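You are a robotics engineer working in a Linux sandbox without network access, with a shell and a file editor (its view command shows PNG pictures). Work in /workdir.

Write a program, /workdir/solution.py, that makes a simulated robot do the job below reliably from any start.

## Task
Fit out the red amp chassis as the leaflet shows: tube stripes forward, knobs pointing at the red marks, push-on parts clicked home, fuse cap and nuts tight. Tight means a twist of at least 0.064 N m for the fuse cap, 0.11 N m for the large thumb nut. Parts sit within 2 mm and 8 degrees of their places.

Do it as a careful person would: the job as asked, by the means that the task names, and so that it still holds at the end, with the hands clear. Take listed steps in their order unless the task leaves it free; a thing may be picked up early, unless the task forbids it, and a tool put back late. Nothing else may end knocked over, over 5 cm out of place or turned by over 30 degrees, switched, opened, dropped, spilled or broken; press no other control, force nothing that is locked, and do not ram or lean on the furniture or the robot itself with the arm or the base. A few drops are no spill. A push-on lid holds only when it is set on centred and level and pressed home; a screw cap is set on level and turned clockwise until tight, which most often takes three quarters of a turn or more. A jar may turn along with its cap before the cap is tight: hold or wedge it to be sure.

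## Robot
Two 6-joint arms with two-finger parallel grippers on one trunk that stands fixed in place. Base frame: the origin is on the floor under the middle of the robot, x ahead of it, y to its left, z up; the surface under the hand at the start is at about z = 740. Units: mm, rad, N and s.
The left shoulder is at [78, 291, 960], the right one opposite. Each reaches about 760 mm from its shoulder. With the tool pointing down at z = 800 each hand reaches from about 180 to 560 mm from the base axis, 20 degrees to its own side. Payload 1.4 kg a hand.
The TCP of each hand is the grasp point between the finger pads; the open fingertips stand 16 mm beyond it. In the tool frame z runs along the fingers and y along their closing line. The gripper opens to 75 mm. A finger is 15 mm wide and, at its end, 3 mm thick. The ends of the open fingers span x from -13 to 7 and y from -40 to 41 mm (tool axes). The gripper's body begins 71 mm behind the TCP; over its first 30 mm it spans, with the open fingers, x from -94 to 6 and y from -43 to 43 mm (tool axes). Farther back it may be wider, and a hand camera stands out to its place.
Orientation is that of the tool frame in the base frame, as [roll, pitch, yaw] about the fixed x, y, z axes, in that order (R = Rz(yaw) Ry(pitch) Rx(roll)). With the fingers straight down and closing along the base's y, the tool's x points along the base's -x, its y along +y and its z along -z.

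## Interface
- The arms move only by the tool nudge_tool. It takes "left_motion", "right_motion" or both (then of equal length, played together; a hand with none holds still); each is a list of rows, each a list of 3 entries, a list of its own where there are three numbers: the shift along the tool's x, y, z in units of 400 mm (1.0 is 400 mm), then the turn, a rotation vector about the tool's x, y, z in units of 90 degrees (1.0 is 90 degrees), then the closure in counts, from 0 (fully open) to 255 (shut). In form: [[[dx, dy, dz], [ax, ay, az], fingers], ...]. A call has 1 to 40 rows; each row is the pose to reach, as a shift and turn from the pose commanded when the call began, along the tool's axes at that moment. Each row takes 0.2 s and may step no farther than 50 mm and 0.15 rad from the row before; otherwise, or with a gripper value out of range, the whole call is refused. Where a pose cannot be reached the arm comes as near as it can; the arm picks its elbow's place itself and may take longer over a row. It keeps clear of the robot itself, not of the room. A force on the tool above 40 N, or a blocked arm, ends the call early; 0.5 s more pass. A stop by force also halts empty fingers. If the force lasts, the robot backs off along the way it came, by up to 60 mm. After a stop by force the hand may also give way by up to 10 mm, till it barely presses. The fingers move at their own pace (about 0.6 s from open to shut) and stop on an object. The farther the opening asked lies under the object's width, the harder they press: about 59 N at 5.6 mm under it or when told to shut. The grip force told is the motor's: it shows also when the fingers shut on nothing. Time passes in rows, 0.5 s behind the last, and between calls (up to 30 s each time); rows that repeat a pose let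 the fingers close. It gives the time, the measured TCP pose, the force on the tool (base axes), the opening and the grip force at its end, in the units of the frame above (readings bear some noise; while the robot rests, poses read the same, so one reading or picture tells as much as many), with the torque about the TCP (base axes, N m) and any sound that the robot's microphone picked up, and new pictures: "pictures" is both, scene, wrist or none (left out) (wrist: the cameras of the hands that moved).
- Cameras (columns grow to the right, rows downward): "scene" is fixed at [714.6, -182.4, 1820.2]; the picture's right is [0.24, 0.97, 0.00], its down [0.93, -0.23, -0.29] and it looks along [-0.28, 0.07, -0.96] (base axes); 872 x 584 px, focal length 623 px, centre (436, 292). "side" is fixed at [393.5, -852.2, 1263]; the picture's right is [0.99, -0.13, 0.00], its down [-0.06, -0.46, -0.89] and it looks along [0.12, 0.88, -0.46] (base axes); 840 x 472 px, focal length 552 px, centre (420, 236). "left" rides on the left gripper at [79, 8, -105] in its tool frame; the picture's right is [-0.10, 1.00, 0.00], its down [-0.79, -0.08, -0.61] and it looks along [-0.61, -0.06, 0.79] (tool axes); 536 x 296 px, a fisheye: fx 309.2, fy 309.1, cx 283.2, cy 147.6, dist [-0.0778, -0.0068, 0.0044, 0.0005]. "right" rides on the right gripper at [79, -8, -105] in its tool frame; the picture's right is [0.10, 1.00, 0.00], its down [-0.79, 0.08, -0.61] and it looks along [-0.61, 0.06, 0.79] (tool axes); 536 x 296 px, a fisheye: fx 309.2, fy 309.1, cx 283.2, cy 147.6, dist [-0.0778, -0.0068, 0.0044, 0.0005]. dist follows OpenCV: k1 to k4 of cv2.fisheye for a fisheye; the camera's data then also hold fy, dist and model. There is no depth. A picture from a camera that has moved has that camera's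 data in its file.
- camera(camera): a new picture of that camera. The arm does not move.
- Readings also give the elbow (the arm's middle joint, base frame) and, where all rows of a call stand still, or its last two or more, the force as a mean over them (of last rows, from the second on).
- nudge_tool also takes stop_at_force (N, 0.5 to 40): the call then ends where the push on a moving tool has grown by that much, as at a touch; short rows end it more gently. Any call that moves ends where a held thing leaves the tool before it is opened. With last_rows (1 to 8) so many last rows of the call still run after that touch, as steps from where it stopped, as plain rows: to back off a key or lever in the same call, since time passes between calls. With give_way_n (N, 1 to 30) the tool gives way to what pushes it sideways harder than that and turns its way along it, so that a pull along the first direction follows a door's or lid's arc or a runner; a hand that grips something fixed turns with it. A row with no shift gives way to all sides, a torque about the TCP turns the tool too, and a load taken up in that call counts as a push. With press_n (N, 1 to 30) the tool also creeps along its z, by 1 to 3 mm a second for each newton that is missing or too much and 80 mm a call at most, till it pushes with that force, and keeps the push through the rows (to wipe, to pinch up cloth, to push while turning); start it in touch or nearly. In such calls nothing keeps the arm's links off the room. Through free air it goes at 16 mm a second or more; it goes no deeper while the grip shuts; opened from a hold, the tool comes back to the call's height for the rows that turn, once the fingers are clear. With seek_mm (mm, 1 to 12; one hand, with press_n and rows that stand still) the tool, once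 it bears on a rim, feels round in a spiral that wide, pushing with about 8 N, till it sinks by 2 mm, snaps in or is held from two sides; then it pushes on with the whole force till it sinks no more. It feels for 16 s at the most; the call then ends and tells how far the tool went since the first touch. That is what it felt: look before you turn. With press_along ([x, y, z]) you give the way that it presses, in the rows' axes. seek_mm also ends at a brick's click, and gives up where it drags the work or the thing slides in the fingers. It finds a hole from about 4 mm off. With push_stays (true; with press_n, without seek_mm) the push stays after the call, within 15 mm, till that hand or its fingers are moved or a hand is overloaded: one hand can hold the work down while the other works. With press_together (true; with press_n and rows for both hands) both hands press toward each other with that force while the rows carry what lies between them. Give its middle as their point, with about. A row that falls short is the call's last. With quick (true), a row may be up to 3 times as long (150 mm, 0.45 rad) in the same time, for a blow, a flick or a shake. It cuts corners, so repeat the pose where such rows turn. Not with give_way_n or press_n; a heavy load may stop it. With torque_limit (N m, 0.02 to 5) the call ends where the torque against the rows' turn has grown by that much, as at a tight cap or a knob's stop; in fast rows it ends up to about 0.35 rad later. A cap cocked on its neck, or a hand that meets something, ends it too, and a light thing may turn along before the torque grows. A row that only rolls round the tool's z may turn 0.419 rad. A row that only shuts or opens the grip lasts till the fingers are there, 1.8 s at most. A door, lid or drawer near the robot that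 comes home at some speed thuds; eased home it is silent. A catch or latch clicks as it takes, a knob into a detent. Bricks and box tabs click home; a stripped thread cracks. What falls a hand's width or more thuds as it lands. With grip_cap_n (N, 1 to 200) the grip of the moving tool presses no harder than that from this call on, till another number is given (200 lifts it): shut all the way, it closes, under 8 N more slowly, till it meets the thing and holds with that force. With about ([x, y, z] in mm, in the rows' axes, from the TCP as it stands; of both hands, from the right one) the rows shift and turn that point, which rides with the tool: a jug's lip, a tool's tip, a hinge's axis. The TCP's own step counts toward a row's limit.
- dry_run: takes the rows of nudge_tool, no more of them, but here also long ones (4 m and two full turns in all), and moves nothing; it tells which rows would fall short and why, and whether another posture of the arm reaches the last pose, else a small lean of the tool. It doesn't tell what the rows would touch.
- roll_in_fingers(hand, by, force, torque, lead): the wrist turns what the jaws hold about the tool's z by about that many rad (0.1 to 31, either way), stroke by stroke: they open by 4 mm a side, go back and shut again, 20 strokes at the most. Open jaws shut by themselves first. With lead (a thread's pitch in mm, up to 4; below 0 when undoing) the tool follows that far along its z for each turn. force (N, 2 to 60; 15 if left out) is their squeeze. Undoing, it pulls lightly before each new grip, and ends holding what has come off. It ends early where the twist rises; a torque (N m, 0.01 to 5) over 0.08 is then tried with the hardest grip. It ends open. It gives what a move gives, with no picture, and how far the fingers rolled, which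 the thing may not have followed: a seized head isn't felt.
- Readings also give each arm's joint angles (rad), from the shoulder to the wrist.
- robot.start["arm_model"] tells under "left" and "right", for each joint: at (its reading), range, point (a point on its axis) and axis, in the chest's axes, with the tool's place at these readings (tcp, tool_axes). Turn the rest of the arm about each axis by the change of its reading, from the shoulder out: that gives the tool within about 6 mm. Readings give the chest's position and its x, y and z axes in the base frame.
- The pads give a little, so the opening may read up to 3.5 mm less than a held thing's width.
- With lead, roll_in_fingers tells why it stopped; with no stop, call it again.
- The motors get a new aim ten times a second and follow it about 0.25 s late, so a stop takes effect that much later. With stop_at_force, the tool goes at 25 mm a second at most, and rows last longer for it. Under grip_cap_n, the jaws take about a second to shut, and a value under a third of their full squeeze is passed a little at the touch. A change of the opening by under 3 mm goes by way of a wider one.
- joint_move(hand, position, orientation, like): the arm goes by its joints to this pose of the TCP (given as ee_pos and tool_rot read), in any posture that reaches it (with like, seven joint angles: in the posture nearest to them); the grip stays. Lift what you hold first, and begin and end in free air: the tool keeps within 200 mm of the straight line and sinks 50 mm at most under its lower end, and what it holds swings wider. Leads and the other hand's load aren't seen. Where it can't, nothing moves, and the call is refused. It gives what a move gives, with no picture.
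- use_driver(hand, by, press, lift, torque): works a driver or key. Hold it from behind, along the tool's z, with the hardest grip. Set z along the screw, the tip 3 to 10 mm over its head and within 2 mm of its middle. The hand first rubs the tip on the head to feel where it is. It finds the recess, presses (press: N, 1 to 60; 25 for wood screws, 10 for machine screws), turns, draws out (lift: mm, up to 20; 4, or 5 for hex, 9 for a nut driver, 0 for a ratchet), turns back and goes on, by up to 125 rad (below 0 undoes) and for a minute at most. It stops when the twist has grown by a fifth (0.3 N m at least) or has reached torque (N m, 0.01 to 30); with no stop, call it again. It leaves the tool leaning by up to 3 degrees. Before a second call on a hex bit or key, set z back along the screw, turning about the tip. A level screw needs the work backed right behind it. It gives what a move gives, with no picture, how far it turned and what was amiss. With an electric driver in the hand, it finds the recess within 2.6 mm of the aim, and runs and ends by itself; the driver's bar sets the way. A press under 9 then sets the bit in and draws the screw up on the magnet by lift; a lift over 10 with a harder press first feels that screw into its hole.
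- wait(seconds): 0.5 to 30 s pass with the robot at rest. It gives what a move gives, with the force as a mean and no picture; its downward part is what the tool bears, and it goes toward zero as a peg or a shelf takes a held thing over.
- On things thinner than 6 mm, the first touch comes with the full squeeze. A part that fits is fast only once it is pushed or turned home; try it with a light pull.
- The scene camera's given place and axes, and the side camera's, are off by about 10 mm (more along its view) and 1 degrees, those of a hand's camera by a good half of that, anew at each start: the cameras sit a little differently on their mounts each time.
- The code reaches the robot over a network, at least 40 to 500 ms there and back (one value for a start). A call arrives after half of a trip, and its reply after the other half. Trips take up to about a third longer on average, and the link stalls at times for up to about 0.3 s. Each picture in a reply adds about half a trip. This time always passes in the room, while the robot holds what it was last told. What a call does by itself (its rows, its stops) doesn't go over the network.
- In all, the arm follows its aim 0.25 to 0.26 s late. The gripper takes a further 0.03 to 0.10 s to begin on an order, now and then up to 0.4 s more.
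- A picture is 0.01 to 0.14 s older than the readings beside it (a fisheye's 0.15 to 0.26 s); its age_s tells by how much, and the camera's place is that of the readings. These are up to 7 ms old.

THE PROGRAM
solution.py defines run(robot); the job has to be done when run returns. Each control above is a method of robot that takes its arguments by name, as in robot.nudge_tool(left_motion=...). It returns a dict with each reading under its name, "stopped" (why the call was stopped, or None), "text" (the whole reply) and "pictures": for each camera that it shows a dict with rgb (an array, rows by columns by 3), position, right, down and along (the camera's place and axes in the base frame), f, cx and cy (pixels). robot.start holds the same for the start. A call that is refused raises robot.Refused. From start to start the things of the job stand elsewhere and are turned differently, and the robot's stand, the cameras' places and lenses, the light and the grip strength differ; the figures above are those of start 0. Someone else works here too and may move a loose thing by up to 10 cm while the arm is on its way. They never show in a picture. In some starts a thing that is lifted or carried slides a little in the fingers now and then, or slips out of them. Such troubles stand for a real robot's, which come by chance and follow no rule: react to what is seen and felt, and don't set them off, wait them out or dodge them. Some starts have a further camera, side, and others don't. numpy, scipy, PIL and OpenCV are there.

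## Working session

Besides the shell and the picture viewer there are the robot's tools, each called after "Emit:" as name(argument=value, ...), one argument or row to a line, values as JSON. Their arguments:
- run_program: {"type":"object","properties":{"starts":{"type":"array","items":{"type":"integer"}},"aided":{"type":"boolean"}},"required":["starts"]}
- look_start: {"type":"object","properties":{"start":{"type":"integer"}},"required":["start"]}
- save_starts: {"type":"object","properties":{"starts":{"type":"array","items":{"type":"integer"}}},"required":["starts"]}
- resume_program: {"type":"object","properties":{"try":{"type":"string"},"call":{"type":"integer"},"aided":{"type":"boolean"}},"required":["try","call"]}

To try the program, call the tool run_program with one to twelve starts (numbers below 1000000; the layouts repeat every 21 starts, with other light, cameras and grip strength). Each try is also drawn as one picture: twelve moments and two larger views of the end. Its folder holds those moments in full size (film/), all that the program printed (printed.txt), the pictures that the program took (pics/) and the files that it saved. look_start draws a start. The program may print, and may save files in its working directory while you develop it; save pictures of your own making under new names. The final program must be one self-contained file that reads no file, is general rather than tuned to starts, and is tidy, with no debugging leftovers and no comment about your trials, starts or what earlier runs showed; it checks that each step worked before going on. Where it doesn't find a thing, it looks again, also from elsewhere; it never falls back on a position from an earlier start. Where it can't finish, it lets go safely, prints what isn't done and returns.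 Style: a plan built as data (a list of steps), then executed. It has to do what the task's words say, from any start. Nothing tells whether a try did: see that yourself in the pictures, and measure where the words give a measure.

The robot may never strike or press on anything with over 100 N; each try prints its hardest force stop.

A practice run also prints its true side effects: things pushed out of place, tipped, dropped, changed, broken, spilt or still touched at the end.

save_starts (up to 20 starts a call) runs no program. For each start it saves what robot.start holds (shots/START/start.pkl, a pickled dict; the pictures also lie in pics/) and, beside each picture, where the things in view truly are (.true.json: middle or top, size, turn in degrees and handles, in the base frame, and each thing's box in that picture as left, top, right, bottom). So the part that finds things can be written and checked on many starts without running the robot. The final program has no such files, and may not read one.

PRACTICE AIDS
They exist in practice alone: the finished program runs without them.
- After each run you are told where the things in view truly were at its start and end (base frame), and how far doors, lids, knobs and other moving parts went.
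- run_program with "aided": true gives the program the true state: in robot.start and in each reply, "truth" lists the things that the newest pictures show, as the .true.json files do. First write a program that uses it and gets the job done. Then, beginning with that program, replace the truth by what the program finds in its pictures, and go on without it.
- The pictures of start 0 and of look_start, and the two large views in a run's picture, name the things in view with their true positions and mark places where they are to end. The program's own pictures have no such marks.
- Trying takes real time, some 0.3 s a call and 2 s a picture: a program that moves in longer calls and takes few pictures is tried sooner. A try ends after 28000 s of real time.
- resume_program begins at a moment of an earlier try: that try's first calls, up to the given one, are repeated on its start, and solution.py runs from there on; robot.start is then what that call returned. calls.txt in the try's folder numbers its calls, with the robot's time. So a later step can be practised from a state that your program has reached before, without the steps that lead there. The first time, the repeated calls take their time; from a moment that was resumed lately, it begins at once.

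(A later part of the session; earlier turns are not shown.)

```bash
cd /workdir; cat src/p1_geometry.py src/p2_pictures.py
```

```text
"""Fit out the amp chassis as its leaflet shows.

The world frame is that of the grey board (x away from the robot, y to its left, z as in the
base frame). Every part has its origin under its middle, z along its axis and, when it is
fitted, the axes of the chassis. Units are mm, rad and N.
"""
import re
from dataclasses import dataclass, field

import cv2
import numpy as np
from scipy.optimize import least_squares
from scipy.spatial.transform import Rotation

DEG = np.pi / 180
X, Y, Z = 0, 1, 2


class Trouble(Exception):
    """A step did not work and may be tried again."""


class Slipped(Trouble):
    """The held part has left the fingers."""


# ---------------------------------------------------------------- poses and kinematics

def turn(axis, angle):
    """Rotation(s) about a coordinate axis, as 4 x 4 matrices."""
    angle = np.asarray(angle, float)
    i, j = (axis + 1) % 3, (axis + 2) % 3
    pose = np.zeros(angle.shape + (4, 4))
    pose[..., axis, axis] = pose[..., 3, 3] = 1
    pose[..., i, i] = pose[..., j, j] = np.cos(angle)
    pose[..., j, i] = np.sin(angle)
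    pose[..., i, j] = -pose[..., j, i]
    return pose


def shift(x=0, y=0, z=0):
    """Translation(s), as 4 x 4 matrices."""
    x, y, z = np.broadcast_arrays(x, y, z)
    pose = np.zeros(x.shape + (4, 4)) + np.eye(4)
    pose[..., 0, 3], pose[..., 1, 3], pose[..., 2, 3] = x, y, z
    return pose


def twist(vector):
    """The pose(s) of a rotation vector followed by a translation."""
    vector = np.asarray(vector, float)
    pose = shift(vector[..., 3], vector[..., 4], vector[..., 5])
    turns = Rotation.from_rotvec(vector[..., :3].reshape(-1, 3)).as_matrix()
    pose[..., :3, :3] = turns.reshape(vector.shape[:-1] + (3, 3))
    return pose


def untwist(pose):
    return np.concatenate([Rotation.from_matrix(pose[..., :3, :3]).as_rotvec(), pose[..., :3, 3]], -1)


def inverse(pose):
    result = np.zeros_like(pose)
    result[..., :3, :3] = np.swapaxes(pose[..., :3, :3], -1, -2)
    result[..., :3, 3:] = -result[..., :3, :3] @ pose[..., :3, 3:]
    result[..., 3, 3] = 1
    return result


def carry(pose, points):
    """Points (n x 3) moved by one pose, or by each of several."""
    return np.asarray(points, float) @ np.swapaxes(pose[..., :3, :3], -1, -2) + pose[..., None, :3, 3]


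def framed(axes, place):
    """The pose with the nearest true rotation to these axes (columns)."""
    left, _, right = np.linalg.svd(np.asarray(axes, float))
    pose = shift(*place)
    pose[:3, :3] = left @ right
    return pose


def about(pose, motion):
    """A motion given in the frame of pose, as a motion of the world."""
    return pose @ motion @ inverse(pose)


def length(vectors):
    return np.linalg.norm(vectors, axis=-1)


def unit(vectors):
    return vectors / (length(vectors)[..., None] + 1e-12)


def wrapped(angle):
    return (angle + np.pi) % (2 * np.pi) - np.pi


def heading(pose, axis=X):
    return np.arctan2(pose[..., 1, axis], pose[..., 0, axis])


def spread(turn_xyz, shift_xyz):
    """A pose covariance from deviations in degrees and in mm."""
    return np.diag(np.r_[np.broadcast_to(turn_xyz, 3) * DEG, np.broadcast_to(shift_xyz, 3)] ** 2)


SIDE = {"left": 1, "right": -1}
SHOULDER = {hand: np.array([60., 300 * side, 960]) for hand, side in SIDE.items()}
LINKS = [(Z, (0, 0, 0)), (Y, (20, 0, 0)), (Y, (0, 0, 264)), (Y, (-60, 0, 245)), (X, (0, 0, 73.8)), (Z, (0, 0, 0))]
FLANGE = np.array([44, 0, 166.6])
LOWEST = np.array([-2.5, -1.5, 0.04, -1.535, -1.535, -2.059])
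HIGHEST = np.array([2.5, 2.05, 3.0, 1.535, 1.535, 2.059])
STRAIGHT_ELBOW = np.arctan2(60, 245)
STIFFNESS = np.array([80, 80, 80, 10, 10, 10]) * 1000.
DOWN = np.diag([-1., 1, -1, 1])


def joint_frames(q):
    frames, pose = [], np.eye(4)
    for k, (axis, place) in enumerate(LINKS):
        pose = pose @ shift(*place) @ turn(axis, q[..., k])
        frames.append(pose)
    return frames


def forward(q):
    """The tool's pose(s) from the shoulder."""
    return joint_frames(np.asarray(q, float))[-1] @ shift(*FLANGE)


def backward(pose):
    """The joint angles for tool pose(s) from the shoulder; out of reach, the elbow is straight."""
    wrist = pose[..., :3, 3] - pose[..., :3, :3] @ FLANGE
    swing = np.arctan2(wrist[..., 1], wrist[..., 0])
    axes = turn(Z, -swing) @ pose
    pitch = np.arctan2(axes[..., 0, 2], axes[..., 2, 2]) % (2 * np.pi)
    out = np.hypot(wrist[..., 0], wrist[..., 1]) - 20 - 73.8 * np.sin(pitch)
    up = wrist[..., 2] - 73.8 * np.cos(pitch)
    forearm = np.hypot(245, 60)
    bend = np.arccos(np.clip((out ** 2 + up ** 2 - 264 ** 2 - forearm ** 2) / (2 * 264 * forearm), -1, 1))
    lean = np.arctan2(out, up) - np.arctan2(forearm * np.sin(bend), 264 + forearm * np.cos(bend))
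    elbow = bend + STRAIGHT_ELBOW
    return np.stack([swing, lean, elbow, pitch - lean - elbow, np.arcsin(np.clip(-axes[..., 1, 2], -1, 1)),
                     np.arctan2(axes[..., 1, 0], axes[..., 1, 1])], -1)


def leeway(q):
    """How far the joints are from their limits and the elbow from being straight."""
    return np.minimum(np.minimum(q - LOWEST, HIGHEST - q).min(-1), (q[..., 2] - STRAIGHT_ELBOW - .1) / 3)


def joint_torques(q, point, force):
    """The joint torques that press with a force at a point, both from the shoulder."""
    return np.array([np.cross(point - frame[:3, 3], force) @ frame[:3, axis]
                     for frame, (axis, _) in zip(joint_frames(q), LINKS)])


def pointing(place, yaw, pitch):
    """The tool pose(s) at a place, with the fingers swung forward from straight down."""
    return shift(*place) @ turn(Z, yaw) @ turn(Y, -np.asarray(pitch)) @ DOWN
# ---------------------------------------------------------------- pictures and edge fitting

COLOURS = dict(red=(110, 35, 28), cream=(190, 175, 115), white=(205, 190, 150), board=(85, 88, 88),
               ring=(175, 115, 58), wood=(185, 150, 90), black=(25, 22, 18), mark=(190, 40, 25),
               ink=(90, 80, 55), shade=(60, 35, 22), bark=(110, 70, 32), hole=(45, 28, 15),
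               finger=(45, 42, 32), behind=(150, 130, 90))
POINT, TANGENT, INWARD, CONTRAST, WIDTH = slice(0, 3), slice(3, 6), slice(6, 9), slice(9, 12), 12


def tone(rgb):
    return np.log(np.asarray(rgb, np.float32) + 12)


def edges(points, tangent, inward, inside=None, outside=None, width=0):
    """Samples of a step between two colours (any two, if none is named) or, with a width, of a line."""
    points = np.atleast_2d(points)
    samples = np.zeros((len(points), 13))
    samples[:, POINT], samples[:, TANGENT], samples[:, INWARD], samples[:, WIDTH] = points, tangent, inward, width
    if inside:
        samples[:, CONTRAST] = tone(COLOURS[inside]) - tone(COLOURS[outside])
    return samples


def straight(start, end, inward, inside=None, outside=None, step=8, width=0):
    start, way = np.array(start, float), np.subtract(end, start)
    count = max(1, round(length(way) / step))
    return edges(start + (np.arange(count)[:, None] + .5) / count * way, unit(way), inward, inside, outside, width)


def spokes(count, first=0):
    angles = first + np.arange(count) * 2 * np.pi / count
    return np.c_[np.cos(angles), np.sin(angles), np.zeros(count)]


def circle(centre, radius, inside=None, outside=None, count=20):
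    out = spokes(count)
    return edges(centre + radius * out, np.cross([0, 0, 1], out), -out, inside, outside)


def sample(image, pixels):
    grid = pixels.reshape(-1, 2).astype(np.float32)
    grid = np.pad(grid, ((0, -len(grid) % 512), (0, 0))).reshape(-1, 512, 2)
    if not len(grid):
        return np.zeros(pixels.shape[:-1] + image.shape[2:], np.float32)
    values = cv2.remap(image, grid, None, cv2.INTER_LINEAR, borderMode=cv2.BORDER_REPLICATE)
    return values.reshape((-1,) + image.shape[2:])[:pixels.size // 2].reshape(pixels.shape[:-1] + image.shape[2:])


class Picture:
    """One picture, its lens and the present estimate of its camera's pose."""

    def __init__(self, data):
        self.rgb, self.focal, self.fisheye = data["rgb"], data["f"], data.get("dist")
        self.centre = np.array([data["cx"], data["cy"]])
        self.told = framed(np.transpose([data["right"], data["down"], data["along"]]), data["position"])
        self.size = np.array(self.rgb.shape[1::-1])
        self.sharp = cv2.GaussianBlur(tone(self.rgb), (0, 0), .6)
        self.soft = cv2.GaussianBlur(tone(self.rgb), (0, 0), 2)
        self.covered = np.zeros(self.rgb.shape[:2], np.uint8)
        self.assume(self.told, spread(1, 12))

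    def assume(self, pose, cov):
        self.pose, self.cov = self.guess, self.guess_cov = pose, cov

    def project(self, points):
        """The pixels of points given in the camera's frame."""
        if self.fisheye is None:
            return points[..., :2] / np.maximum(points[..., 2:], 1) * self.focal + self.centre
        radius = np.hypot(points[..., 0], points[..., 1]) + 1e-9
        angle = np.arctan2(radius, points[..., 2])
        return points[..., :2] * (self.focal * angle * self.bending(angle) / radius)[..., None] + self.centre

    def bending(self, angle):
        return np.polyval([*self.fisheye[::-1], 1], np.minimum(angle ** 2, 2.5))

    def pixels(self, points):
        return self.project((np.asarray(points, float) - self.pose[:3, 3]) @ self.pose[:3, :3])

    def rays(self, pixels):
        flat = (np.asarray(pixels, float) - self.centre) / self.focal
        radius = length(flat) + 1e-12
        angle = np.arctan(radius)
        if self.fisheye is not None:
            for _ in range(8):
                angle = radius / self.bending(angle)
        rays = np.concatenate([flat * (np.sin(angle) / radius)[..., None], np.cos(angle)[..., None]], -1)
        return rays @ self.pose[:3, :3].T

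    def hits(self, pixels, height):
        rays = self.rays(pixels)
        return self.pose[:3, 3] + rays * (height - self.pose[2, 3]) / np.minimum(rays[..., 2:], -1e-3)

    def shows(self, pixels):
        inside = ((pixels > 3) & (pixels < self.size - 4)).all(-1)
        index = np.clip(pixels, 0, self.size - 1).astype(int)
        return inside & (self.covered[index[..., 1], index[..., 0]] == 0)

    def trace(self, samples, seen):
        """For edge samples under the pose(s) seen from the camera: pixel, inward normal, pixels per mm."""
        here, ahead, inward = (self.project(carry(seen, samples[:, POINT] + step))
                               for step in (0, .2 * samples[:, TANGENT], .2 * samples[:, INWARD]))
        normal = unit((ahead - here)[..., ::-1] * [-1, 1])
        scale = (normal * (inward - here)).sum(-1) * 5
        return here, normal * np.sign(scale)[..., None], np.abs(scale)

    def match(self, samples, seen, reach):
        """The likeliest edge within reach pixels across each sample: its pixel, normal and weight."""
        here, normal, scale = self.trace(samples, seen)
        steps = np.arange(-reach - 4, reach + 4.01, .5)
        profile = sample(self.sharp, here[:, None] + steps[:, None] * normal[:, None])
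        size = length(samples[:, CONTRAST])[:, None]
        value = (profile * samples[:, None, CONTRAST]).sum(-1) / np.maximum(size, .01) ** 2
        narrow = value[:, 8:-8] - (value[:, 4:-12] + value[:, 12:-4]) / 2
        broad = (value[:, 7:-9] + value[:, 8:-8] + value[:, 9:-7]) / 3 - (value[:, :-16] + value[:, 16:]) / 2
        span = (samples[:, WIDTH] * scale)[:, None]
        response = np.select([size == 0, span == 0, span < 2.2],
                             [length(profile[:, 10:-6] - profile[:, 6:-10]), value[:, 10:-6] - value[:, 6:-10], narrow],
                             broad)
        steps, before, middle, after = steps[9:-9], response[:, :-2], response[:, 1:-1], response[:, 2:]
        merit = np.where((middle >= before) & (middle > after),
                         np.minimum(middle, .5) * (1 - .5 * (steps / reach) ** 2), -1)
        best = np.arange(len(samples)), merit.argmax(1)
        before, middle, after = before[best], middle[best], after[best]
        offset = steps[best[1]] + np.clip(.25 * (before - after) / np.minimum(before - 2 * middle + after, -1e-6), -.5, .5)
        return here + offset[:, None] * normal, normal, np.where(merit[best] > .06, np.minimum(middle / .3, 1), 0)

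    def agreement(self, samples, seen):
        """How well step edges fit under each of many poses, forgiving a few pixels."""
        here, normal, _ = self.trace(samples, seen)
        contrast = samples[:, CONTRAST] / (length(samples[:, CONTRAST])[:, None] ** 2 + 1e-9)
        step = sample(self.soft, here + 3 * normal) - sample(self.soft, here - 3 * normal)
        return (np.clip((step * contrast).sum(-1), 0, .7) * self.shows(here)).sum(-1)

    def evidence(self):
        """What this picture alone says of its camera: a pose and the information on it."""
        gain = np.linalg.inv(self.cov)
        information = gain - np.linalg.inv(self.guess_cov) + np.linalg.inv(spread(20, 100))
        offset = np.linalg.solve(information, gain @ untwist(inverse(self.guess) @ self.pose))
        return self.guess @ twist(offset), information


@dataclass(eq=False)
class Body:
    """A rigid thing: its shape, its pose and the covariance of that pose in its own axes."""
    shape: object
    pose: np.ndarray
    cov: np.ndarray


def adjust(picture, bodies, reaches=(6, 4, 3, 2, 2), hidden=None):
    """Fit the camera and the bodies to the picture's edges. Gives (samples, samples that fit) per body."""
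    members = [picture] + bodies
    priors = [picture.guess] + [body.pose for body in bodies]
    gains = [np.linalg.inv(cov) for cov in [picture.guess_cov] + [body.cov for body in bodies]]
    blocks = [slice(6 * k, 6 * k + 6) for k in range(len(members))]
    for reach in reaches:
        matches = []
        for body in bodies:
            seen = inverse(picture.pose) @ body.pose
            samples = body.shape.outline(inverse(seen)[:3, 3])
            here, _, scale = picture.trace(samples, seen)
            samples = samples[picture.shows(here) & (scale > .1) & (carry(seen, samples[:, POINT])[:, 2] > 20)]
            if hidden:
                samples = samples[~hidden(carry(body.pose, samples[:, POINT]), picture.pose[:3, 3], body)]
            matches.append((samples[:, POINT], *picture.match(samples, seen, reach)))
        for _ in range(3):
            system, pull, counts = np.zeros((6 * len(members),) * 2), np.zeros(6 * len(members)), []
            for member, prior, gain, block in zip(members, priors, gains, blocks):
                system[block, block] = gain
                pull[block] = gain @ untwist(inverse(prior) @ member.pose)
            for body, (points, found, normal, weight), block in zip(bodies, matches, blocks[1:]):
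                seen = inverse(picture.pose) @ body.pose
                local = carry(seen, points)
                misses = ((picture.project(local + np.eye(4, 3, -1)[:, None] * .01) - found) * normal).sum(-1)
                miss, slope = misses[0], (misses[1:] - misses[0]).T / .01
                rows = np.zeros((len(points), len(pull)))
                rows[:, :6] = -np.c_[np.cross(local, slope), slope]
                rows[:, block] = np.c_[np.cross(points, slope @ seen[:3, :3]), slope @ seen[:3, :3]]
                trust = weight / (1 + (miss / (.25 * reach)) ** 2) / (.45 * reach) ** 2
                system += rows.T @ (rows * trust[:, None])
                pull += rows.T @ (trust * miss)
                counts.append((len(points), float((weight * (np.abs(miss) < 1)).sum())))
            change = -np.linalg.solve(system, pull)
            for member, block in zip(members, blocks):
                member.pose = member.pose @ twist(change[block])
    cov = np.linalg.inv(system)
    for member, block in zip(members, blocks):
        member.cov = cov[block, block]
    return counts


def grid(*axes):
    return np.stack(np.meshgrid(*axes, indexing="ij"), -1).reshape(-1, len(axes))


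def aim_roughly(picture, bodies, swing, roll):
    """Turn the camera's estimate by up to swing and roll degrees to where the bodies' edges fit best."""
    steps = np.arange(-swing * DEG, swing * DEG, 4 / picture.focal)
    turns = twist(grid(steps, steps, np.arange(-roll, roll + .1, 1.5) * DEG, [0], [0], [0]))
    score = np.zeros(len(turns))
    for body in bodies:
        seen = inverse(picture.pose) @ body.pose
        samples = body.shape.outline(inverse(seen)[:3, 3])
        samples = samples[(samples[:, WIDTH] == 0) & (carry(seen, samples[:, POINT])[:, 2] > 20)][::2]
        for first in range(0, len(turns), 1000):
            score[first:first + 1000] += picture.agreement(samples, inverse(turns[first:first + 1000]) @ seen)
    picture.pose = picture.pose @ turns[score.argmax()]
```

```bash
cd /workdir; cat src/p3_shapes.py src/p4_world.py
```

```text
# ---------------------------------------------------------------- shapes

TABLE, BOARD, DECK = 740., 749., 807.5
TUBE_ROW, PANEL_ROW = -10., -68.
NOVALS, OCTALS, SHAFTS, POSTS = (138., 90.), (8., -46., -103.), (110., 50., -10.), (48., -153.)
LAMP, FUSE_HOLDER = -76., -136.
BIG_RINGS, SMALL_RINGS = [(50, -235), (50, -310), (-25, -310)], [(30, 300), (30, 235)]
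FUSE_STAND, JEWEL_RING, NUT_PINS = (-25, -235), (-100, -300), [(-160, -200), (-160, -260)]


def box(x0, x1, y0, y1, z0, z1):
    """A solid: its middle, its half sizes along x and y, a radius added to those, its half height."""
    return [(x0 + x1) / 2, (y0 + y1) / 2, (z0 + z1) / 2, abs(x1 - x0) / 2, abs(y1 - y0) / 2, 0, (z1 - z0) / 2]


def post(x, y, radius, z0, z1):
    return [x, y, (z0 + z1) / 2, 0, 0, radius, (z1 - z0) / 2]


@dataclass(eq=False)
class Fixture:
    """A shape whose edges are the same from every side."""
    samples: np.ndarray
    solids: list

    def outline(self, eye):
        return self.samples


def chassis_shape():
    parts = [straight((x, -160, DECK), (x, 160, DECK), (way, 0, 0), "cream", "red") for x, way in ((-94, 1), (-41.5, -1))]
    parts += [straight((-90, side * 165.2, DECK), (-46, side * 165.2, DECK), (0, -side, 0), "cream", "red", 4) for side in (1, -1)]
    parts += [circle((TUBE_ROW, y, 822.2), 16.8, "white", "shade") for y in OCTALS[:2]]
    parts += [circle((TUBE_ROW, y, 819.2), 11.85, "white", "shade") for y in NOVALS]
    for y in OCTALS:
        parts.append(np.delete(circle((TUBE_ROW, y, 822.2), 3.6, "black", "white", 8), 4, 0))
        parts += [edges((TUBE_ROW, y, 822.2) + 8.73 * spokes(8, np.pi / 8), np.eye(3)[k], np.eye(3)[1 - k], "ink", "white", 1.2)
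                  for k in (0, 1)]
    for y in OCTALS + NOVALS:
        parts.append(straight((-29, y, DECK), (-35, y, DECK), (0, 1, 0), "white", "red", 2, 1.6))
        parts.append(edges((-37.2 if y in OCTALS else -34.3, y, DECK), (0, 1, 0), (1, 0, 0), "white", "red"))
    for y in SHAFTS:
        out = turn(Z, np.r_[-5:0, 1:6] * 26.8 * DEG)[:, :3, X]
        parts.append(edges((PANEL_ROW, y, DECK) + 20 * out, out, np.cross([0, 0, 1], out), "ink", "cream", .4))
        parts += [straight((-42.6, y + side * 3.6, DECK), (-47, y + side * 1.1, DECK), (0, -side, 0), "mark", "cream", 2.5)
                  for side in (1, -1)]
    solids = [box(-95, 95, -170, 170, BOARD, DECK), box(36, 90, -147, -53, DECK, 872), box(40, 86, -38, 32, DECK, 858),
              post(66, 100, 18, DECK, 855), post(PANEL_ROW, LAMP, 8, DECK, 812),
              post(PANEL_ROW, FUSE_HOLDER, 9, DECK, 817), post(PANEL_ROW, FUSE_HOLDER, 6, DECK, 824)]
    solids += [post(TUBE_ROW, y, 17, DECK, 822) for y in OCTALS] + [post(TUBE_ROW, y, 12, DECK, 819) for y in NOVALS]
    solids += [post(PANEL_ROW, y, 3, DECK, 820) for y in SHAFTS]
    solids += [post(TUBE_ROW, y, radius, DECK, top) for y in POSTS for radius, top in ((5, 920), (2.5, 933))]
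    return Fixture(np.vstack(parts), solids)


def board_shape():
    parts = [straight((x, -355, BOARD), (x, 355, BOARD), (way, 0, 0), "board", "wood", 15) for x, way in ((-210, 1), (110, -1))]
    parts += [straight((-205, side * 360, BOARD), (105, side * 360, BOARD), (0, -side, 0), "board", "wood", 12) for side in (1, -1)]
    solids = [box(15, 290, -700, -470, TABLE, 850), box(15, 290, 490, 720, TABLE, 850), box(60, 135, -455, -380, TABLE, 800),
              post(*FUSE_STAND, 8.5, BOARD, 761), post(*JEWEL_RING, 9, BOARD, 758)]
    solids += [post(*place, 2.5, BOARD, 754) for place in NUT_PINS]
    solids += [box(-196, -138, side * 55, side * 65, BOARD, 761) for side in (1, -1)]
    for places, outer, inner, top in ((BIG_RINGS, 18.9, 10, 767), (SMALL_RINGS, 13.8, 6.7, 761)):
        for place in places:
            parts += [circle((*place, top), inner, "hole", "ring", 12), circle((*place, top), outer, "ring", "bark", 12)]
            solids.append(post(*place, outer, BOARD, top))
    return Fixture(np.vstack(parts), solids)


@dataclass(eq=False)
class Kind:
    """A kind of part."""
    name: str
    profile: list             # from the bottom: z, radius, material from there up
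    grips: list               # between which heights it may be held, its width there, at which spins (None: any)
    keyed: bool = False       # whether its turn about its axis matters
    lying: float = 0          # the tilt at which it lies, if it may be laid down
    depths: tuple = (0, 9)    # how far beyond the TCP it may be held
    asides: tuple = (0,)      # how far from its axis it may be held
    squeeze: float = 45

    def __post_init__(self):
        self.levels, self.radii = np.array([entry[:2] for entry in self.profile], float).T
        self.height, self.radius = self.levels[-1], self.radii.max()
        self.solids = [post(0, 0, max(r0, r1), z0, z1)
                       for (z0, r0, _), (z1, r1, _) in zip(self.profile, self.profile[1:]) if z1 > z0 + .5]


LOW = (3, 8, 12)
PREAMP = Kind("preamp tube", [(0, 0, "pins"), (0, 5.5, "pins"), (9, 5.5, "glass"), (9, 10.5, "glass"), (46, 10.5, "chrome"),
                              (52, 7, "chrome"), (56, 0, None)], [((12, 46), 21, None)], True, 90, (2, 9))
POWER = Kind("power tube", [(0, 0, "pins"), (0, 9, "pins"), (15, 9, "black"), (15, 16, "black"), (34, 16, "black"),
                            (34, 14.5, "glass"), (72, 14.5, "chrome"), (80, 11.5, "chrome"), (85, 0, None)],
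             [((36, 72), 29, None)], True, 92, (-4, 5))
RECTIFIER = Kind("rectifier", [(0, 0, "pins"), (0, 9, "pins"), (15, 9, "brown"), (15, 16, "brown"), (35, 16, "glass"),
                               (70, 18.5, "glass"), (90, 12, "chrome"), (100, 10, "chrome"), (105, 0, None)],
                 [((55, 75), 37, None)], True, 87, (-8, 3))
SHIELD = Kind("shield", [(0, 0, "black"), (0, 13.5, "silver"), (66, 13.5, "silver"), (66, 0, None)],
              [((24, 66), 27, None)], False, 90, (-2, 7))
KNOB = Kind("knob", [(0, 0, "black"), (0, 10.5, "black"), (10.5, 10.5, "black"), (10.5, 5, "black"), (20, 5, "black"), (20, 0, None)],
            [((3, 10.5), 21, (345, 0, 15, 165, 180, 195)), ((11, 20), 30, (90, 270))], True, 100, (7, 10, 13))
FUSE = Kind("fuse", [(0, 0, "chrome"), (0, 3.1, "chrome"), (32, 3.1, "chrome"), (32, 0, None)],
            [((20, 32), 6.2, None)], False, 90, (8, 11, 14))
JEWEL = Kind("jewel", [(0, 0, "chrome"), (0, 4, "chrome"), (7, 4, "chrome"), (7, 8.5, "chrome"), (15, 8.5, "green"), (19, 0, None)],
             [((7, 15), 17, None)], False, 90, (7, 10, 12))
CAP = Kind("fuse cap", [(0, 0, "black"), (0, 9.5, "black"), (23, 9.5, "black"), (23, 0, None)],
           [((6, 23), 19, None)], False, 90, (4, 9))
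NUT = Kind("thumb nut", [(0, 0, "brass"), (0, 5, "brass"), (3, 5, "brass"), (3, 10, "brass"), (11, 10, "brass"), (11, 0, None)],
           [((3, 11), 20, None)], False, 0, (8, 10, 12))
GUARD = Kind("guard", [(0, 0, "silver"), (0, 24, "silver"), (11, 24, "silver"), (11, 0, None)],
             [((0, 11), 48, (90, 270))], True, 0, (8, 11), (-85, -40, 0, 40, 85), 60)
GUARD.solids = [box(-24, 24, -114, 114, 0, 11)]
KNOB.solids.append(box(-14, 16, -5.5, 5.5, 10.5, 20))
# ---------------------------------------------------------------- the world and its free room

PAD = np.array([(6, 16), (-7, 16), (-38, -28), (-75, -47), (-94, -53), (-94, -71), (6, -71)], np.float32)
CAMERA = {hand: framed([[-.0975 * side, -.787, -.6092], [.9952, -.0771 * side, -.0597 * side], [0, -.6121, .7908]],
                       (79.2, 7.74 * side, -105.2)) for hand, side in SIDE.items()}


def finger_thickness(z):
    return np.interp(z, (-49.4, -11, 16), (23.5, 7.7, 2.9))


def hand_balls(inner, outer):
    """Balls (x, y, z, radius) round a hand whose fingers move between two openings; the radii hold a margin."""
    rim = []
    for start, end in zip(PAD, np.roll(PAD, -1, 0)):
        step = 6 if min(start[1], end[1]) > -30 else 13
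        rim += list(np.linspace(start, end, int(length(end - start) / step) + 1, endpoint=False))
    rim += [(6, 10), (6, 4), (6, -8), (-5, 0), (-15, -15), (-10, -32), (-25, -45), (-50, -55)]
    balls = [(x, side * y, z, .6 + (16 - z) / 30) for x, z in rim for side in (1, -1)
             for y in (inner / 2, outer / 2 + finger_thickness(z))]
    balls += [(x, y, -86, 20) for x in np.linspace(-80, -8, 4) for y in np.linspace(-30, 30, 3)]
    balls += [(x, 0, -114, 12) for x in (10, 30, 50)]
    return np.array(balls + [(83, 0, -108, 25), (-44, 0, -120, 36), (-44, 0, -175, 60)])


def part_balls(kind, held):
    """Balls that fill a part held at a pose in the tool's frame."""
    balls = []
    for x, y, z, half_x, half_y, radius, half_z in kind.solids:
        size = min(half_x + radius, half_y + radius, max(half_z, 4))
        spans = [max(half - size, 0) for half in (half_x + radius, half_y + radius, half_z)]
        steps = [np.linspace(-span, span, int(np.ceil(span / max(size, 6))) + 1) for span in spans]
        balls += [(*centre, size) for centre in carry(held, grid(*steps) + (x, y, z))]
    return np.array(balls)


class Solids:
    """The solids of some bodies, to measure distances to."""

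    def __init__(self, bodies):
        pairs = [(body.pose @ shift(*solid[:3]), solid[3:]) for body in bodies for solid in body.shape.solids]
        self.frames = np.array([inverse(pose) for pose, _ in pairs], np.float32).reshape(-1, 4, 4)
        self.sizes = np.array([size for _, size in pairs], np.float32).reshape(-1, 4)

    @staticmethod
    def gap(points, frame, size):
        x, y, z = np.abs(frame[:3, :3] @ points.T + frame[:3, 3:])
        x, y, z = x - size[0], y - size[1], z - size[3]
        flat = np.hypot(np.maximum(x, 0), np.maximum(y, 0)) + np.minimum(np.maximum(x, y), 0) - size[2]
        return np.hypot(np.maximum(flat, 0), np.maximum(z, 0)) + np.minimum(np.maximum(flat, z), 0)

    def distance(self, points):
        flat = np.reshape(points, (-1, 3)).astype(np.float32)
        nearest = np.full(len(flat), 999, np.float32)
        for frame, size in zip(self.frames, self.sizes):
            np.minimum(nearest, self.gap(flat, frame, size), out=nearest)
        return nearest.reshape(np.shape(points)[:-1])

    def clearance(self, poses, balls, enough=25):
        """For each pose, the least gap between the balls and the solids, up to enough."""
        least = np.full(len(poses), float(enough))
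        cells = np.unique(np.floor(balls[:, :3] / 45), axis=0, return_inverse=True)[1].ravel()
        for group in (balls[cells == cell] for cell in range(cells.max() + 1)):
            middle = group[:, :3].mean(0)
            extent = (length(group[:, :3] - middle) + group[:, 3]).max()
            centres = carry(poses, middle[None])[:, 0].astype(np.float32)
            points = carry(poses, group[:, :3]).astype(np.float32)
            for frame, size in zip(self.frames, self.sizes):
                near = np.flatnonzero((self.gap(centres, frame, size) < extent + least) & (least > -8))
                if len(near):
                    gaps = self.gap(points[near].reshape(-1, 3), frame, size).reshape(len(near), -1) - group[:, 3]
                    least[near] = np.minimum(least[near], gaps.min(1))
        return least


@dataclass(eq=False)
class Part(Body):
    fitted: bool = False


class World:
    """What is known of the bench."""

    def __init__(self):
        self.base = np.eye(4)
        self.board = Body(board_shape(), np.eye(4), spread(1e-3, 1e-2))
        self.chassis = Body(chassis_shape(), np.eye(4), spread((1e-3, 1e-3, 5), (30, 30, 1e-2)))
        trunk = [box(-80, 166, -432, 432, 800, 863)] + [post(*place[:2], 62, 860, 1200) for place in SHOULDER.values()]
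        self.trunk = Body(Fixture(np.zeros((0, 13)), trunk), np.eye(4), np.eye(6))
        floor = [box(-210, 110, -360, 360, TABLE - 20, BOARD), box(-258, 500, -800, 800, TABLE - 40, TABLE)]
        self.floor = Body(Fixture(np.zeros((0, 13)), floor), np.eye(4), np.eye(6))
        self.others = []
        self.parts = []

    def solids(self, but=()):
        bodies = [self.floor, self.board, self.chassis, self.trunk, *self.others, *self.parts]
        return Solids([body for body in bodies if body not in but])

    def hidden(self, points, eye, body):
        """Which points of a body have something else between them and the eye."""
        solids = self.solids(but=[body, self.trunk, *self.others] if isinstance(body, Part) else [self.trunk, *self.others])
        ways, along, blocked = unit(eye - points), np.full(len(points), 4.), np.zeros(len(points), bool)
        for _ in range(14):
            gap = solids.distance(points + ways * along[:, None])
            blocked |= gap < -.5
            along = np.minimum(along + np.maximum(gap, 0) + 3, length(eye - points))
        return blocked


def floor_under(place):
    return BOARD if -210 < place[0] < 110 and abs(place[1]) < 360 else TABLE
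```

```bash
cd /workdir; cat src/p5_arm.py src/p6_planning.py
```

```text
# ---------------------------------------------------------------- the arms

SHAKE = np.array([1, 1, -1.3, 1.5, 2, 3]) * DEG
SHAKE_DECAY = np.array([.6, -.5, .4, -.3, .23, -.16, .1, -.06, 0])
POSTURE_ERROR = spread(.25, 1.2)
ARM_ERRORS = np.r_[[3 * DEG] * 6, 30, 30, 3]
OPEN = 75


def finger_edges(opening):
    samples = []
    for side in (1, -1):
        corners = np.array([(6, 23.2, -49.4), (6, 7.3, -11), (6, 2.55, 16), (6, 0, 16), (-6.9, 0, 16), (-38, 0, -28)])
        corners = (corners + (0, opening / 2 + .33, 0)) * (1, side, 1)
        for first, inward, step in ((0, (0, -side, 0), 4), (1, (0, -side, 0), 3.4), (2, (0, 0, -1), .9),
                                    (3, (0, side, 0), 4), (4, (1, 0, 0), 4)):
            samples.append(straight(corners[first], corners[first + 1], inward, "finger", "behind", step))
    return np.vstack(samples)


class Arm:
    """One arm. Its joint angles are the true ones: the readings plus offsets that the pictures show."""

    def __init__(self, robot, hand, world):
        self.robot, self.hand, self.world, self.side = robot, hand, world, SIDE[hand]
        self.reading = robot.start
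        self.command = self.read_pose()
        self.closure = round(255 * (1 - min(self.opening, OPEN) / OPEN))
        self.errors = np.zeros(15)
        self.finger_mount, self.mount_cov = CAMERA[hand], spread(.4, 5)
        self.sightings = []
        self.local = np.eye(4)
        self.bias = np.zeros(6)
        self.aim = self.joints()
        self.part = self.held = None
        self.sounds = []

    # -- where it is

    def read_pose(self):
        axes = Rotation.from_euler("xyz", self.reading[self.hand + "_tool_rot"]).as_matrix()
        return framed(axes, self.reading[self.hand + "_ee_pos"] - SHOULDER[self.hand])

    @property
    def opening(self):
        return self.reading[self.hand + "_opening"]

    @property
    def mount(self):
        return self.finger_mount @ twist(self.errors[9:])

    def root(self, errors=None):
        return self.world.base @ shift(*SHOULDER[self.hand] + (self.errors if errors is None else errors)[6:9])

    def joints(self):
        return backward(self.read_pose()) + self.errors[:6]

    def pose_at(self, q):
        return self.local @ self.root() @ forward(q)

    def pose(self):
        return self.pose_at(self.joints())

    def solve(self, poses):
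        return backward(inverse(self.local @ self.root()) @ poses)

    def leeway(self, q):
        return np.minimum(leeway(q), leeway(q - self.errors[:6]))

    # -- its camera

    def picture(self):
        """A new picture, with the camera where the joints put it and the fingers masked."""
        picture = Picture(self.robot.camera(camera=self.hand)["pictures"][self.hand])
        picture.read = backward(shift(*-SHOULDER[self.hand]) @ picture.told @ inverse(CAMERA[self.hand]))
        picture.assume(self.root() @ forward(picture.read + self.errors[:6]) @ self.mount, POSTURE_ERROR)
        self.cover_fingers(picture)
        return picture

    def cover_fingers(self, picture):
        half = self.opening / 2
        pieces = [[(x, y, -71) for x in (-94, 8) for y in np.linspace(-45, 45, 7)] + [(8, y, -101) for y in (-45, 0, 45)]]
        for side in (1, -1):
            for corners in (PAD[[0, 1, 2, 6]], PAD[2:]):
                rim = np.linspace(corners, np.roll(corners, -1, 0), 6).reshape(-1, 2)
                pieces.append([(x, side * (half + y), z) for x, z in rim for y in (0, finger_thickness(z))])
        for piece in pieces:
            pixels = picture.project(carry(inverse(self.mount), piece))
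            cv2.fillConvexPoly(picture.covered, cv2.convexHull(np.round(pixels).astype(np.int32)), 1)
        picture.covered = cv2.dilate(picture.covered, np.ones((7, 7), np.uint8))

    def find_mount(self):
        """Find how the camera sits on the hand from the outline of the open fingers."""
        picture = Picture(self.robot.camera(camera=self.hand)["pictures"][self.hand])
        fingers = Body(Fixture(finger_edges(self.opening), []), np.eye(4), spread(1e-3, 1e-2))
        picture.assume(CAMERA[self.hand], spread(.4, 6))
        steps = np.arange(-15, 15.1, 1.5)
        mounts = CAMERA[self.hand] @ shift(*grid(steps, steps, np.arange(-21, 22, 3)).T)
        picture.pose = mounts[picture.agreement(fingers.shape.samples, inverse(mounts)).argmax()]
        [(count, good)] = adjust(picture, [fingers])
        if good < .3 * count:
            raise Trouble(f"the {self.hand} fingers are not clear in the picture")
        self.finger_mount, self.mount_cov = picture.pose, picture.cov + spread(.05, .3)

    def learn(self, picture):
        """Refit the arm's errors with one more picture whose camera pose has been measured."""
        pose, information = picture.evidence()
        weight = np.linalg.inv(np.linalg.cholesky(np.linalg.inv(information) + POSTURE_ERROR))
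        self.sightings.append((picture.read, pose, weight))
        reads, poses, weights = (np.array(column) for column in zip(*self.sightings))
        mount_weight = np.linalg.inv(np.linalg.cholesky(self.mount_cov))

        def misses(errors):
            cameras = self.root(errors) @ forward(reads + errors[:6]) @ self.finger_mount @ twist(errors[9:])
            seen = weights @ untwist(inverse(cameras) @ poses)[..., None]
            return np.r_[seen.ravel(), errors[:9] / ARM_ERRORS, mount_weight @ errors[9:]]

        before = self.errors
        self.errors = least_squares(misses, before, loss="soft_l1", f_scale=2, x_scale="jac").x
        self.aim = self.aim + (self.errors - before)[:6]

    def anchor(self, picture):
        """Until the next long move, take the hand to be where this picture shows it."""
        self.local = picture.pose @ inverse(self.root() @ forward(picture.read + self.errors[:6]) @ self.mount)

    # -- moving it

    def take(self, reply):
        self.reading = reply
        self.sounds += re.findall(r"heard: (.*)", reply["text"])
        if reply["stopped"]:
            self.command, self.bias = self.read_pose(), np.zeros(6)
            self.aim = self.joints()
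            raise (Trouble if "force" in reply["stopped"] or not self.part else Slipped)(reply["stopped"])

    def send(self, rows, push=0, **options):
        """Go through rows of joint angles, 0.2 s each; push is added to them to press with."""
        rows = np.reshape(rows, (-1, 6))
        poses = [self.command]
        for pose in forward(rows + push + self.bias - self.errors[:6]):
            step = untwist(inverse(poses[-1]) @ pose)
            count = int(max(length(step[:3]) / .14, length(step[3:]) / 48)) + 1
            poses += list(poses[-1] @ twist(np.linspace(0, step, count + 1)[1:-1])) + [pose]
        for first in range(1, len(poses), 40):
            batch = np.array(poses[first:first + 40])
            motion = [[(step[3:] / 400).tolist(), (step[:3] / (90 * DEG)).tolist(), self.closure]
                      for step in untwist(inverse(self.command) @ batch)]
            self.command, self.aim = batch[-1], rows[-1]
            self.take(self.robot.nudge_tool(**{self.hand + "_motion": motion}, pictures="none", **options))

    def synchronise(self):
        """Make the commanded pose a known one."""
        position, angles = self.reading[self.hand + "_ee_pos"], self.reading[self.hand + "_tool_rot"]
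        self.command = self.read_pose()
        try:
            self.take(self.robot.joint_move(hand=self.hand, position=list(position), orientation=list(angles)))
        except self.robot.Refused:
            self.send(self.aim + SHAKE_DECAY[:, None] * SHAKE)
            self.command = self.read_pose()
        self.aim = backward(self.command) + self.errors[:6]

    def follow(self, path, speed=40):
        """Go along a dense path of joint angles, at up to speed mm a row, starting and stopping gently."""
        poses = forward(path)
        steps = untwist(inverse(poses[:-1]) @ poses[1:])
        way = np.r_[0, np.cumsum(np.maximum(length(steps[:, 3:]), 330 * length(steps[:, :3])) + 1e-6)]
        marks = np.linspace(0, way[-1], 200)
        pace = np.minimum(speed, 3 + np.sqrt(14 * np.minimum(marks, way[-1] - marks)))
        clock = np.r_[0, np.cumsum(np.diff(marks) / pace[1:])]
        stops = np.interp(np.linspace(0, clock[-1], int(clock[-1]) + 2)[1:], clock, marks)
        self.send(np.transpose([np.interp(stops, way, angles) for angles in path.T]))

    def line(self, start, end):
        """The joint angles along a straight line of the tool."""
        step = untwist(inverse(start) @ end)
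        count = int(max(length(step[3:]) / 5, length(step[:3]) / .03)) + 2
        return self.solve(start @ twist(np.linspace(0, step, count)))

    def slide(self, *poses, speed=12):
        """Move the tool in straight lines through poses."""
        poses = [self.pose_at(self.aim), *poses]
        self.follow(np.vstack([self.line(*pair) for pair in zip(poses, poses[1:])]), speed)

    def settle(self, pose, tolerance=.5):
        """Come to rest on a pose, shaking the friction out of the joints."""
        q = self.solve(pose)
        for _ in range(3):
            self.send(q + SHAKE_DECAY[:, None] * SHAKE)
            miss = untwist(inverse(self.pose()) @ pose)
            if length(miss[3:]) < tolerance and length(miss[:3]) < .5 * DEG:
                break
            self.bias += np.clip(.85 * (q - self.joints()), -DEG, DEG)

    def pressing(self, q, point, force):
        """What to add to the joint angles q for the hand to press down at a point without moving."""
        root = inverse(self.local @ self.root())
        return joint_torques(q, carry(root, [point])[0], root[:3, :3] @ (0, 0, -force)) / STIFFNESS

    def open_to(self, opening, push=0):
        self.closure = int(np.clip(255 * (1 - opening / OPEN), 0, 255))
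        self.send(self.aim, push, grip_cap_n=200)

    def shut(self, squeeze, push=0):
        self.closure = 255
        self.send([self.aim] * 3, push, grip_cap_n=squeeze)
# ---------------------------------------------------------------- grasps, regrasps and paths

SPINS = np.arange(24) * 15 * DEG
NEVER = 1e3
REGRASP_COST = 6
FINGER_ROOM = 11


def on_pad(points):
    """How far inside a finger's face points of the tool's frame lie."""
    return np.array([cv2.pointPolygonTest(PAD, (float(x), float(z)), True) for x, _, z in points])


class Grasps:
    """The ways to hold a kind of part: poses[spin, hold] is the tool in the part's frame."""

    def __init__(self, kind):
        holds, costs, widths, pitches = [], [], [], []
        for band, width, spins in kind.grips:
            levels = np.arange(0, kind.height + .1, 1.)
            in_band = (levels >= band[0]) & (levels <= band[1])
            wider = (np.interp(levels, kind.levels, kind.radii) > width / 2 + .4) & ~in_band
            heights = {max(band[1] - 12, np.mean(band)), min(band[0] + 12, np.mean(band))}
            for pitch, height, depth, aside in grid(np.arange(-130, 131, 10) * DEG, sorted(heights), kind.depths, kind.asides):
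                hold = pointing((aside, 0, height), 0, pitch) @ shift(1.5 + max(8 - depth, 0) / 4, 0, -depth)
                axis = carry(inverse(hold), np.outer(levels, (0, 0, 1)) + (aside, 0, 0))
                inside = on_pad(axis)
                touch = (inside[in_band] > 1.5).sum()
                wanted = min(band[1] - band[0], 22)
                if touch < min(6, wanted) or (inside[wider] > -2.5).any() or axis[:, Z].min() < kind.radius - 64:
                    continue
                cost = 2 * max(1 - touch / wanted, 0) + (max(depth - 4, 0) / 8) ** 2 + abs(aside) / 50
                holds.append(hold), widths.append(width), pitches.append(pitch)
                costs.append([cost if spins is None or round(spin / DEG) in spins else NEVER for spin in SPINS])
        self.poses = turn(Z, SPINS)[:, None] @ np.array(holds)
        self.cost, self.widths, self.pitches = np.transpose(costs), np.array(widths), np.array(pitches)


@dataclass(eq=False)
class Move:
    """A pick and what follows it: the goal, or a rest at which to take a new grip."""
    cost: float
    grasp: np.ndarray
    width: float
    target: np.ndarray
    final: bool


class Planner:
    def __init__(self, world):
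        self.world = world
        self.grasps = {}

    def grasps_of(self, kind):
        if kind not in self.grasps:
            self.grasps[kind] = Grasps(kind)
        return self.grasps[kind]

    def pose_costs(self, arm, poses, width, but, lift=25):
        """How awkward each tool pose is, for the joints and for the room round the hand."""
        room = np.minimum(arm.leeway(arm.solve(poses)), arm.leeway(arm.solve(shift(z=lift) @ poses)))
        costs = np.where((room > .015) & (poses[:, Z, Z] < -.25), 3 * np.maximum(1 - room / .2, 0) ** 2, NEVER)
        balls = hand_balls(width, width + FINGER_ROOM)
        for solids, wanted in ((Solids([self.world.floor]), 2.5), (self.world.solids([self.world.floor, *but]), 7)):
            left = np.flatnonzero(costs < NEVER)
            if len(left):
                gap = solids.clearance(poses[left], balls, wanted)
                costs[left] += np.where(gap > 0, 5 * (1 - gap / wanted) ** 2, NEVER)
        return costs

    def rest_costs(self, arm, part, rest, lift=25, spins=slice(None)):
        """The cost of every grasp of a part at a pose."""
        grasps = self.grasps_of(part.shape)
        costs = np.full(grasps.cost.shape, NEVER)
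        for width in set(grasps.widths):
            chosen = np.zeros(costs.shape, bool)
            chosen[spins] = grasps.widths == width
            costs[chosen] = self.pose_costs(arm, rest @ grasps.poses[chosen], width, [part], lift)
        return costs

    def free_spot(self, arm, part):
        """An open, level place within easy reach."""
        places = grid(np.arange(-190, 120, 15), arm.side * np.arange(100, 600, 15), [BOARD + 6])
        edge = np.abs(Solids.gap(places, inverse(shift(-50, 0, BOARD)), (160, 360, 0, 50)))
        solids = self.world.solids([self.world.floor, part])
        room = np.minimum(solids.distance(places), solids.distance(places + (0, 0, 60)))
        reach = length(places[:, :2] - arm.root()[:2, 3])
        need = part.shape.height / 2 + 20
        merit = np.minimum(room, 100) - np.abs(reach - 350) / 5 - 3 * np.maximum(need - edge, 0)
        place = places[merit.argmax()]
        return np.r_[place[:2], floor_under(place)]

    def rests(self, arm, part):
        """The poses in which a part may be put down, each with its cost."""
        kind, spot = part.shape, self.free_spot(arm, part)
        rests = [(shift(*spot), 0)]
        if kind.lying:
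            lie = turn(Y, kind.lying * DEG) @ shift(z=-kind.height / 2)
            sink = (carry(lie, np.c_[kind.radii, 0 * kind.radii, kind.levels]))[:, Z].min()
            rests += [(shift(*spot - (0, 0, sink)) @ turn(Z, angle) @ lie, 1) for angle in SPINS[::2]]
        return rests

    def plan(self, arm, part, goal, lift, held=None):
        """The cheapest next move on the way to the goal; with held, the part is already in the hand."""
        kind, grasps = part.shape, self.grasps_of(part.shape)
        rolled = (np.arange(24)[:, None] + np.arange(24)) % 24
        at_goal = self.rest_costs(arm, part, goal, lift) + 1.5 * (grasps.pitches / (45 * DEG)) ** 2
        goal_spins = at_goal[rolled[:1] if kind.keyed else rolled]
        here = self.rest_costs(arm, part, part.pose) + grasps.cost if held is None else 0
        ways, targets = [goal_spins], [goal @ turn(Z, SPINS[:len(goal_spins)])]
        if held is not None or (here + goal_spins.min(0)).min() > here.min() + goal_spins.min() + REGRASP_COST - 1:
            rests = self.rests(arm, part) if kind is not GUARD else []
            tables = [self.rest_costs(arm, part, rest, spins=slice(None, None, 12 if extra else 1))[rolled] + extra
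                      for rest, extra in rests]
            for _ in range(3):
                onward = np.concatenate(ways).min(0) + grasps.cost
                ways = [goal_spins] + [table + REGRASP_COST + (table + onward).min((1, 2), keepdims=True) for table in tables]
            targets += [rest @ turn(Z, SPINS) for rest, _ in rests]
        ways, targets = np.concatenate(ways), np.concatenate(targets)
        if held is not None:
            apart = untwist((held @ grasps.poses).reshape(-1, 4, 4))
            nearest = np.argmin(length(apart[:, :3]) * 60 + length(apart[:, 3:]))
            here = np.where(np.arange(grasps.cost.size) == nearest, 0, NEVER).reshape(grasps.cost.shape)
        way, spin, hold = np.unravel_index((ways + here).argmin(), ways.shape)
        return Move(ways[way, spin, hold] + here[spin, hold], grasps.poses[spin, hold], grasps.widths[hold], targets[way],
                    way < len(goal_spins))

    def balls(self, arm):
        balls = hand_balls(arm.opening, arm.opening)
        return np.vstack([balls, part_balls(arm.part.shape, arm.held)]) if arm.part else balls

    def margin(self, arm, path, wanted):
        """By how much a path keeps the wanted clearance; near its ends it may have less."""
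        poses = arm.pose_at(path)
        gaps = self.world.solids([arm.part]).clearance(poses, self.balls(arm), wanted + 1)
        way = np.r_[0, np.cumsum(length(np.diff(poses[:, :3, 3], axis=0)))]
        needed = np.minimum(wanted, np.minimum(gaps[0] + way / 8, gaps[-1] + (way[-1] - way) / 8) - 1)
        return (gaps - needed).min()

    def route(self, arm, goal):
        """A clear path of joint angles from where the arm is."""
        def raised(q, height):
            pose = arm.pose_at(q)
            lifts = shift(z=np.linspace(0, max(height - pose[Z, 3], 0), 4)[1:])
            lowest = np.minimum(np.maximum(LOWEST + .08, [-9, -9, STRAIGHT_ELBOW + .3, -9, -9, -9]), q)
            return list(np.clip(arm.solve(lifts @ pose), lowest, np.maximum(HIGHEST - .08, q)))

        def dense(corners):
            return np.vstack([np.linspace(a, b, int(np.abs((b - a) * (45, 45, 35, 25, 20, 12)).sum()) + 2)
                              for a, b in zip(corners, corners[1:])])

        options = [[arm.aim, goal]]
        options += [[arm.aim, *raised(arm.aim, height), *raised(goal, height)[::-1], goal]
                    for height in (830, 880, 930, 980, 1030, 1080)]
        options += [[arm.aim, *raised(arm.aim, height), np.array([arm.aim[0], .1, 1.5, 1.2, 0, arm.aim[5]]),
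                     np.array([goal[0], .1, 1.5, 1.2, 0, goal[5]]), *raised(goal, height)[::-1], goal] for height in (0, 900, 1000)]
        best = -np.inf, None
        for corners in options:
            path = dense(corners)
            best = max(best, (self.margin(arm, path, 20), path), key=lambda entry: entry[0])
            if best[0] >= 0:
                break
        if best[0] < -12:
            raise Trouble("no clear way for the arm")
        return best[1]

    def standoff(self, arm, pose, opening, distance=40, but=()):
        """The best pose from which to come to a grasp in a straight line, or to which to leave it."""
        ways = unit(np.array([(0, 0, up) - (1 - up) * pose[:3, Z] for up in (.5, 1, 0)] + [-pose[:3, Z] * (1, 1, .3)]))
        solids, balls = self.world.solids(but), hand_balls(opening, opening)

        def merit(way):
            poses = shift(*(np.linspace(.25, 1, 5)[:, None] * way * distance).T) @ pose
            gaps = solids.clearance(poses, balls, 6)
            return gaps.min() + gaps.mean() / 4 + 100 * min(arm.leeway(arm.solve(poses)).min() - .03, 0)

        return shift(*max(ways, key=merit) * distance) @ pose
```

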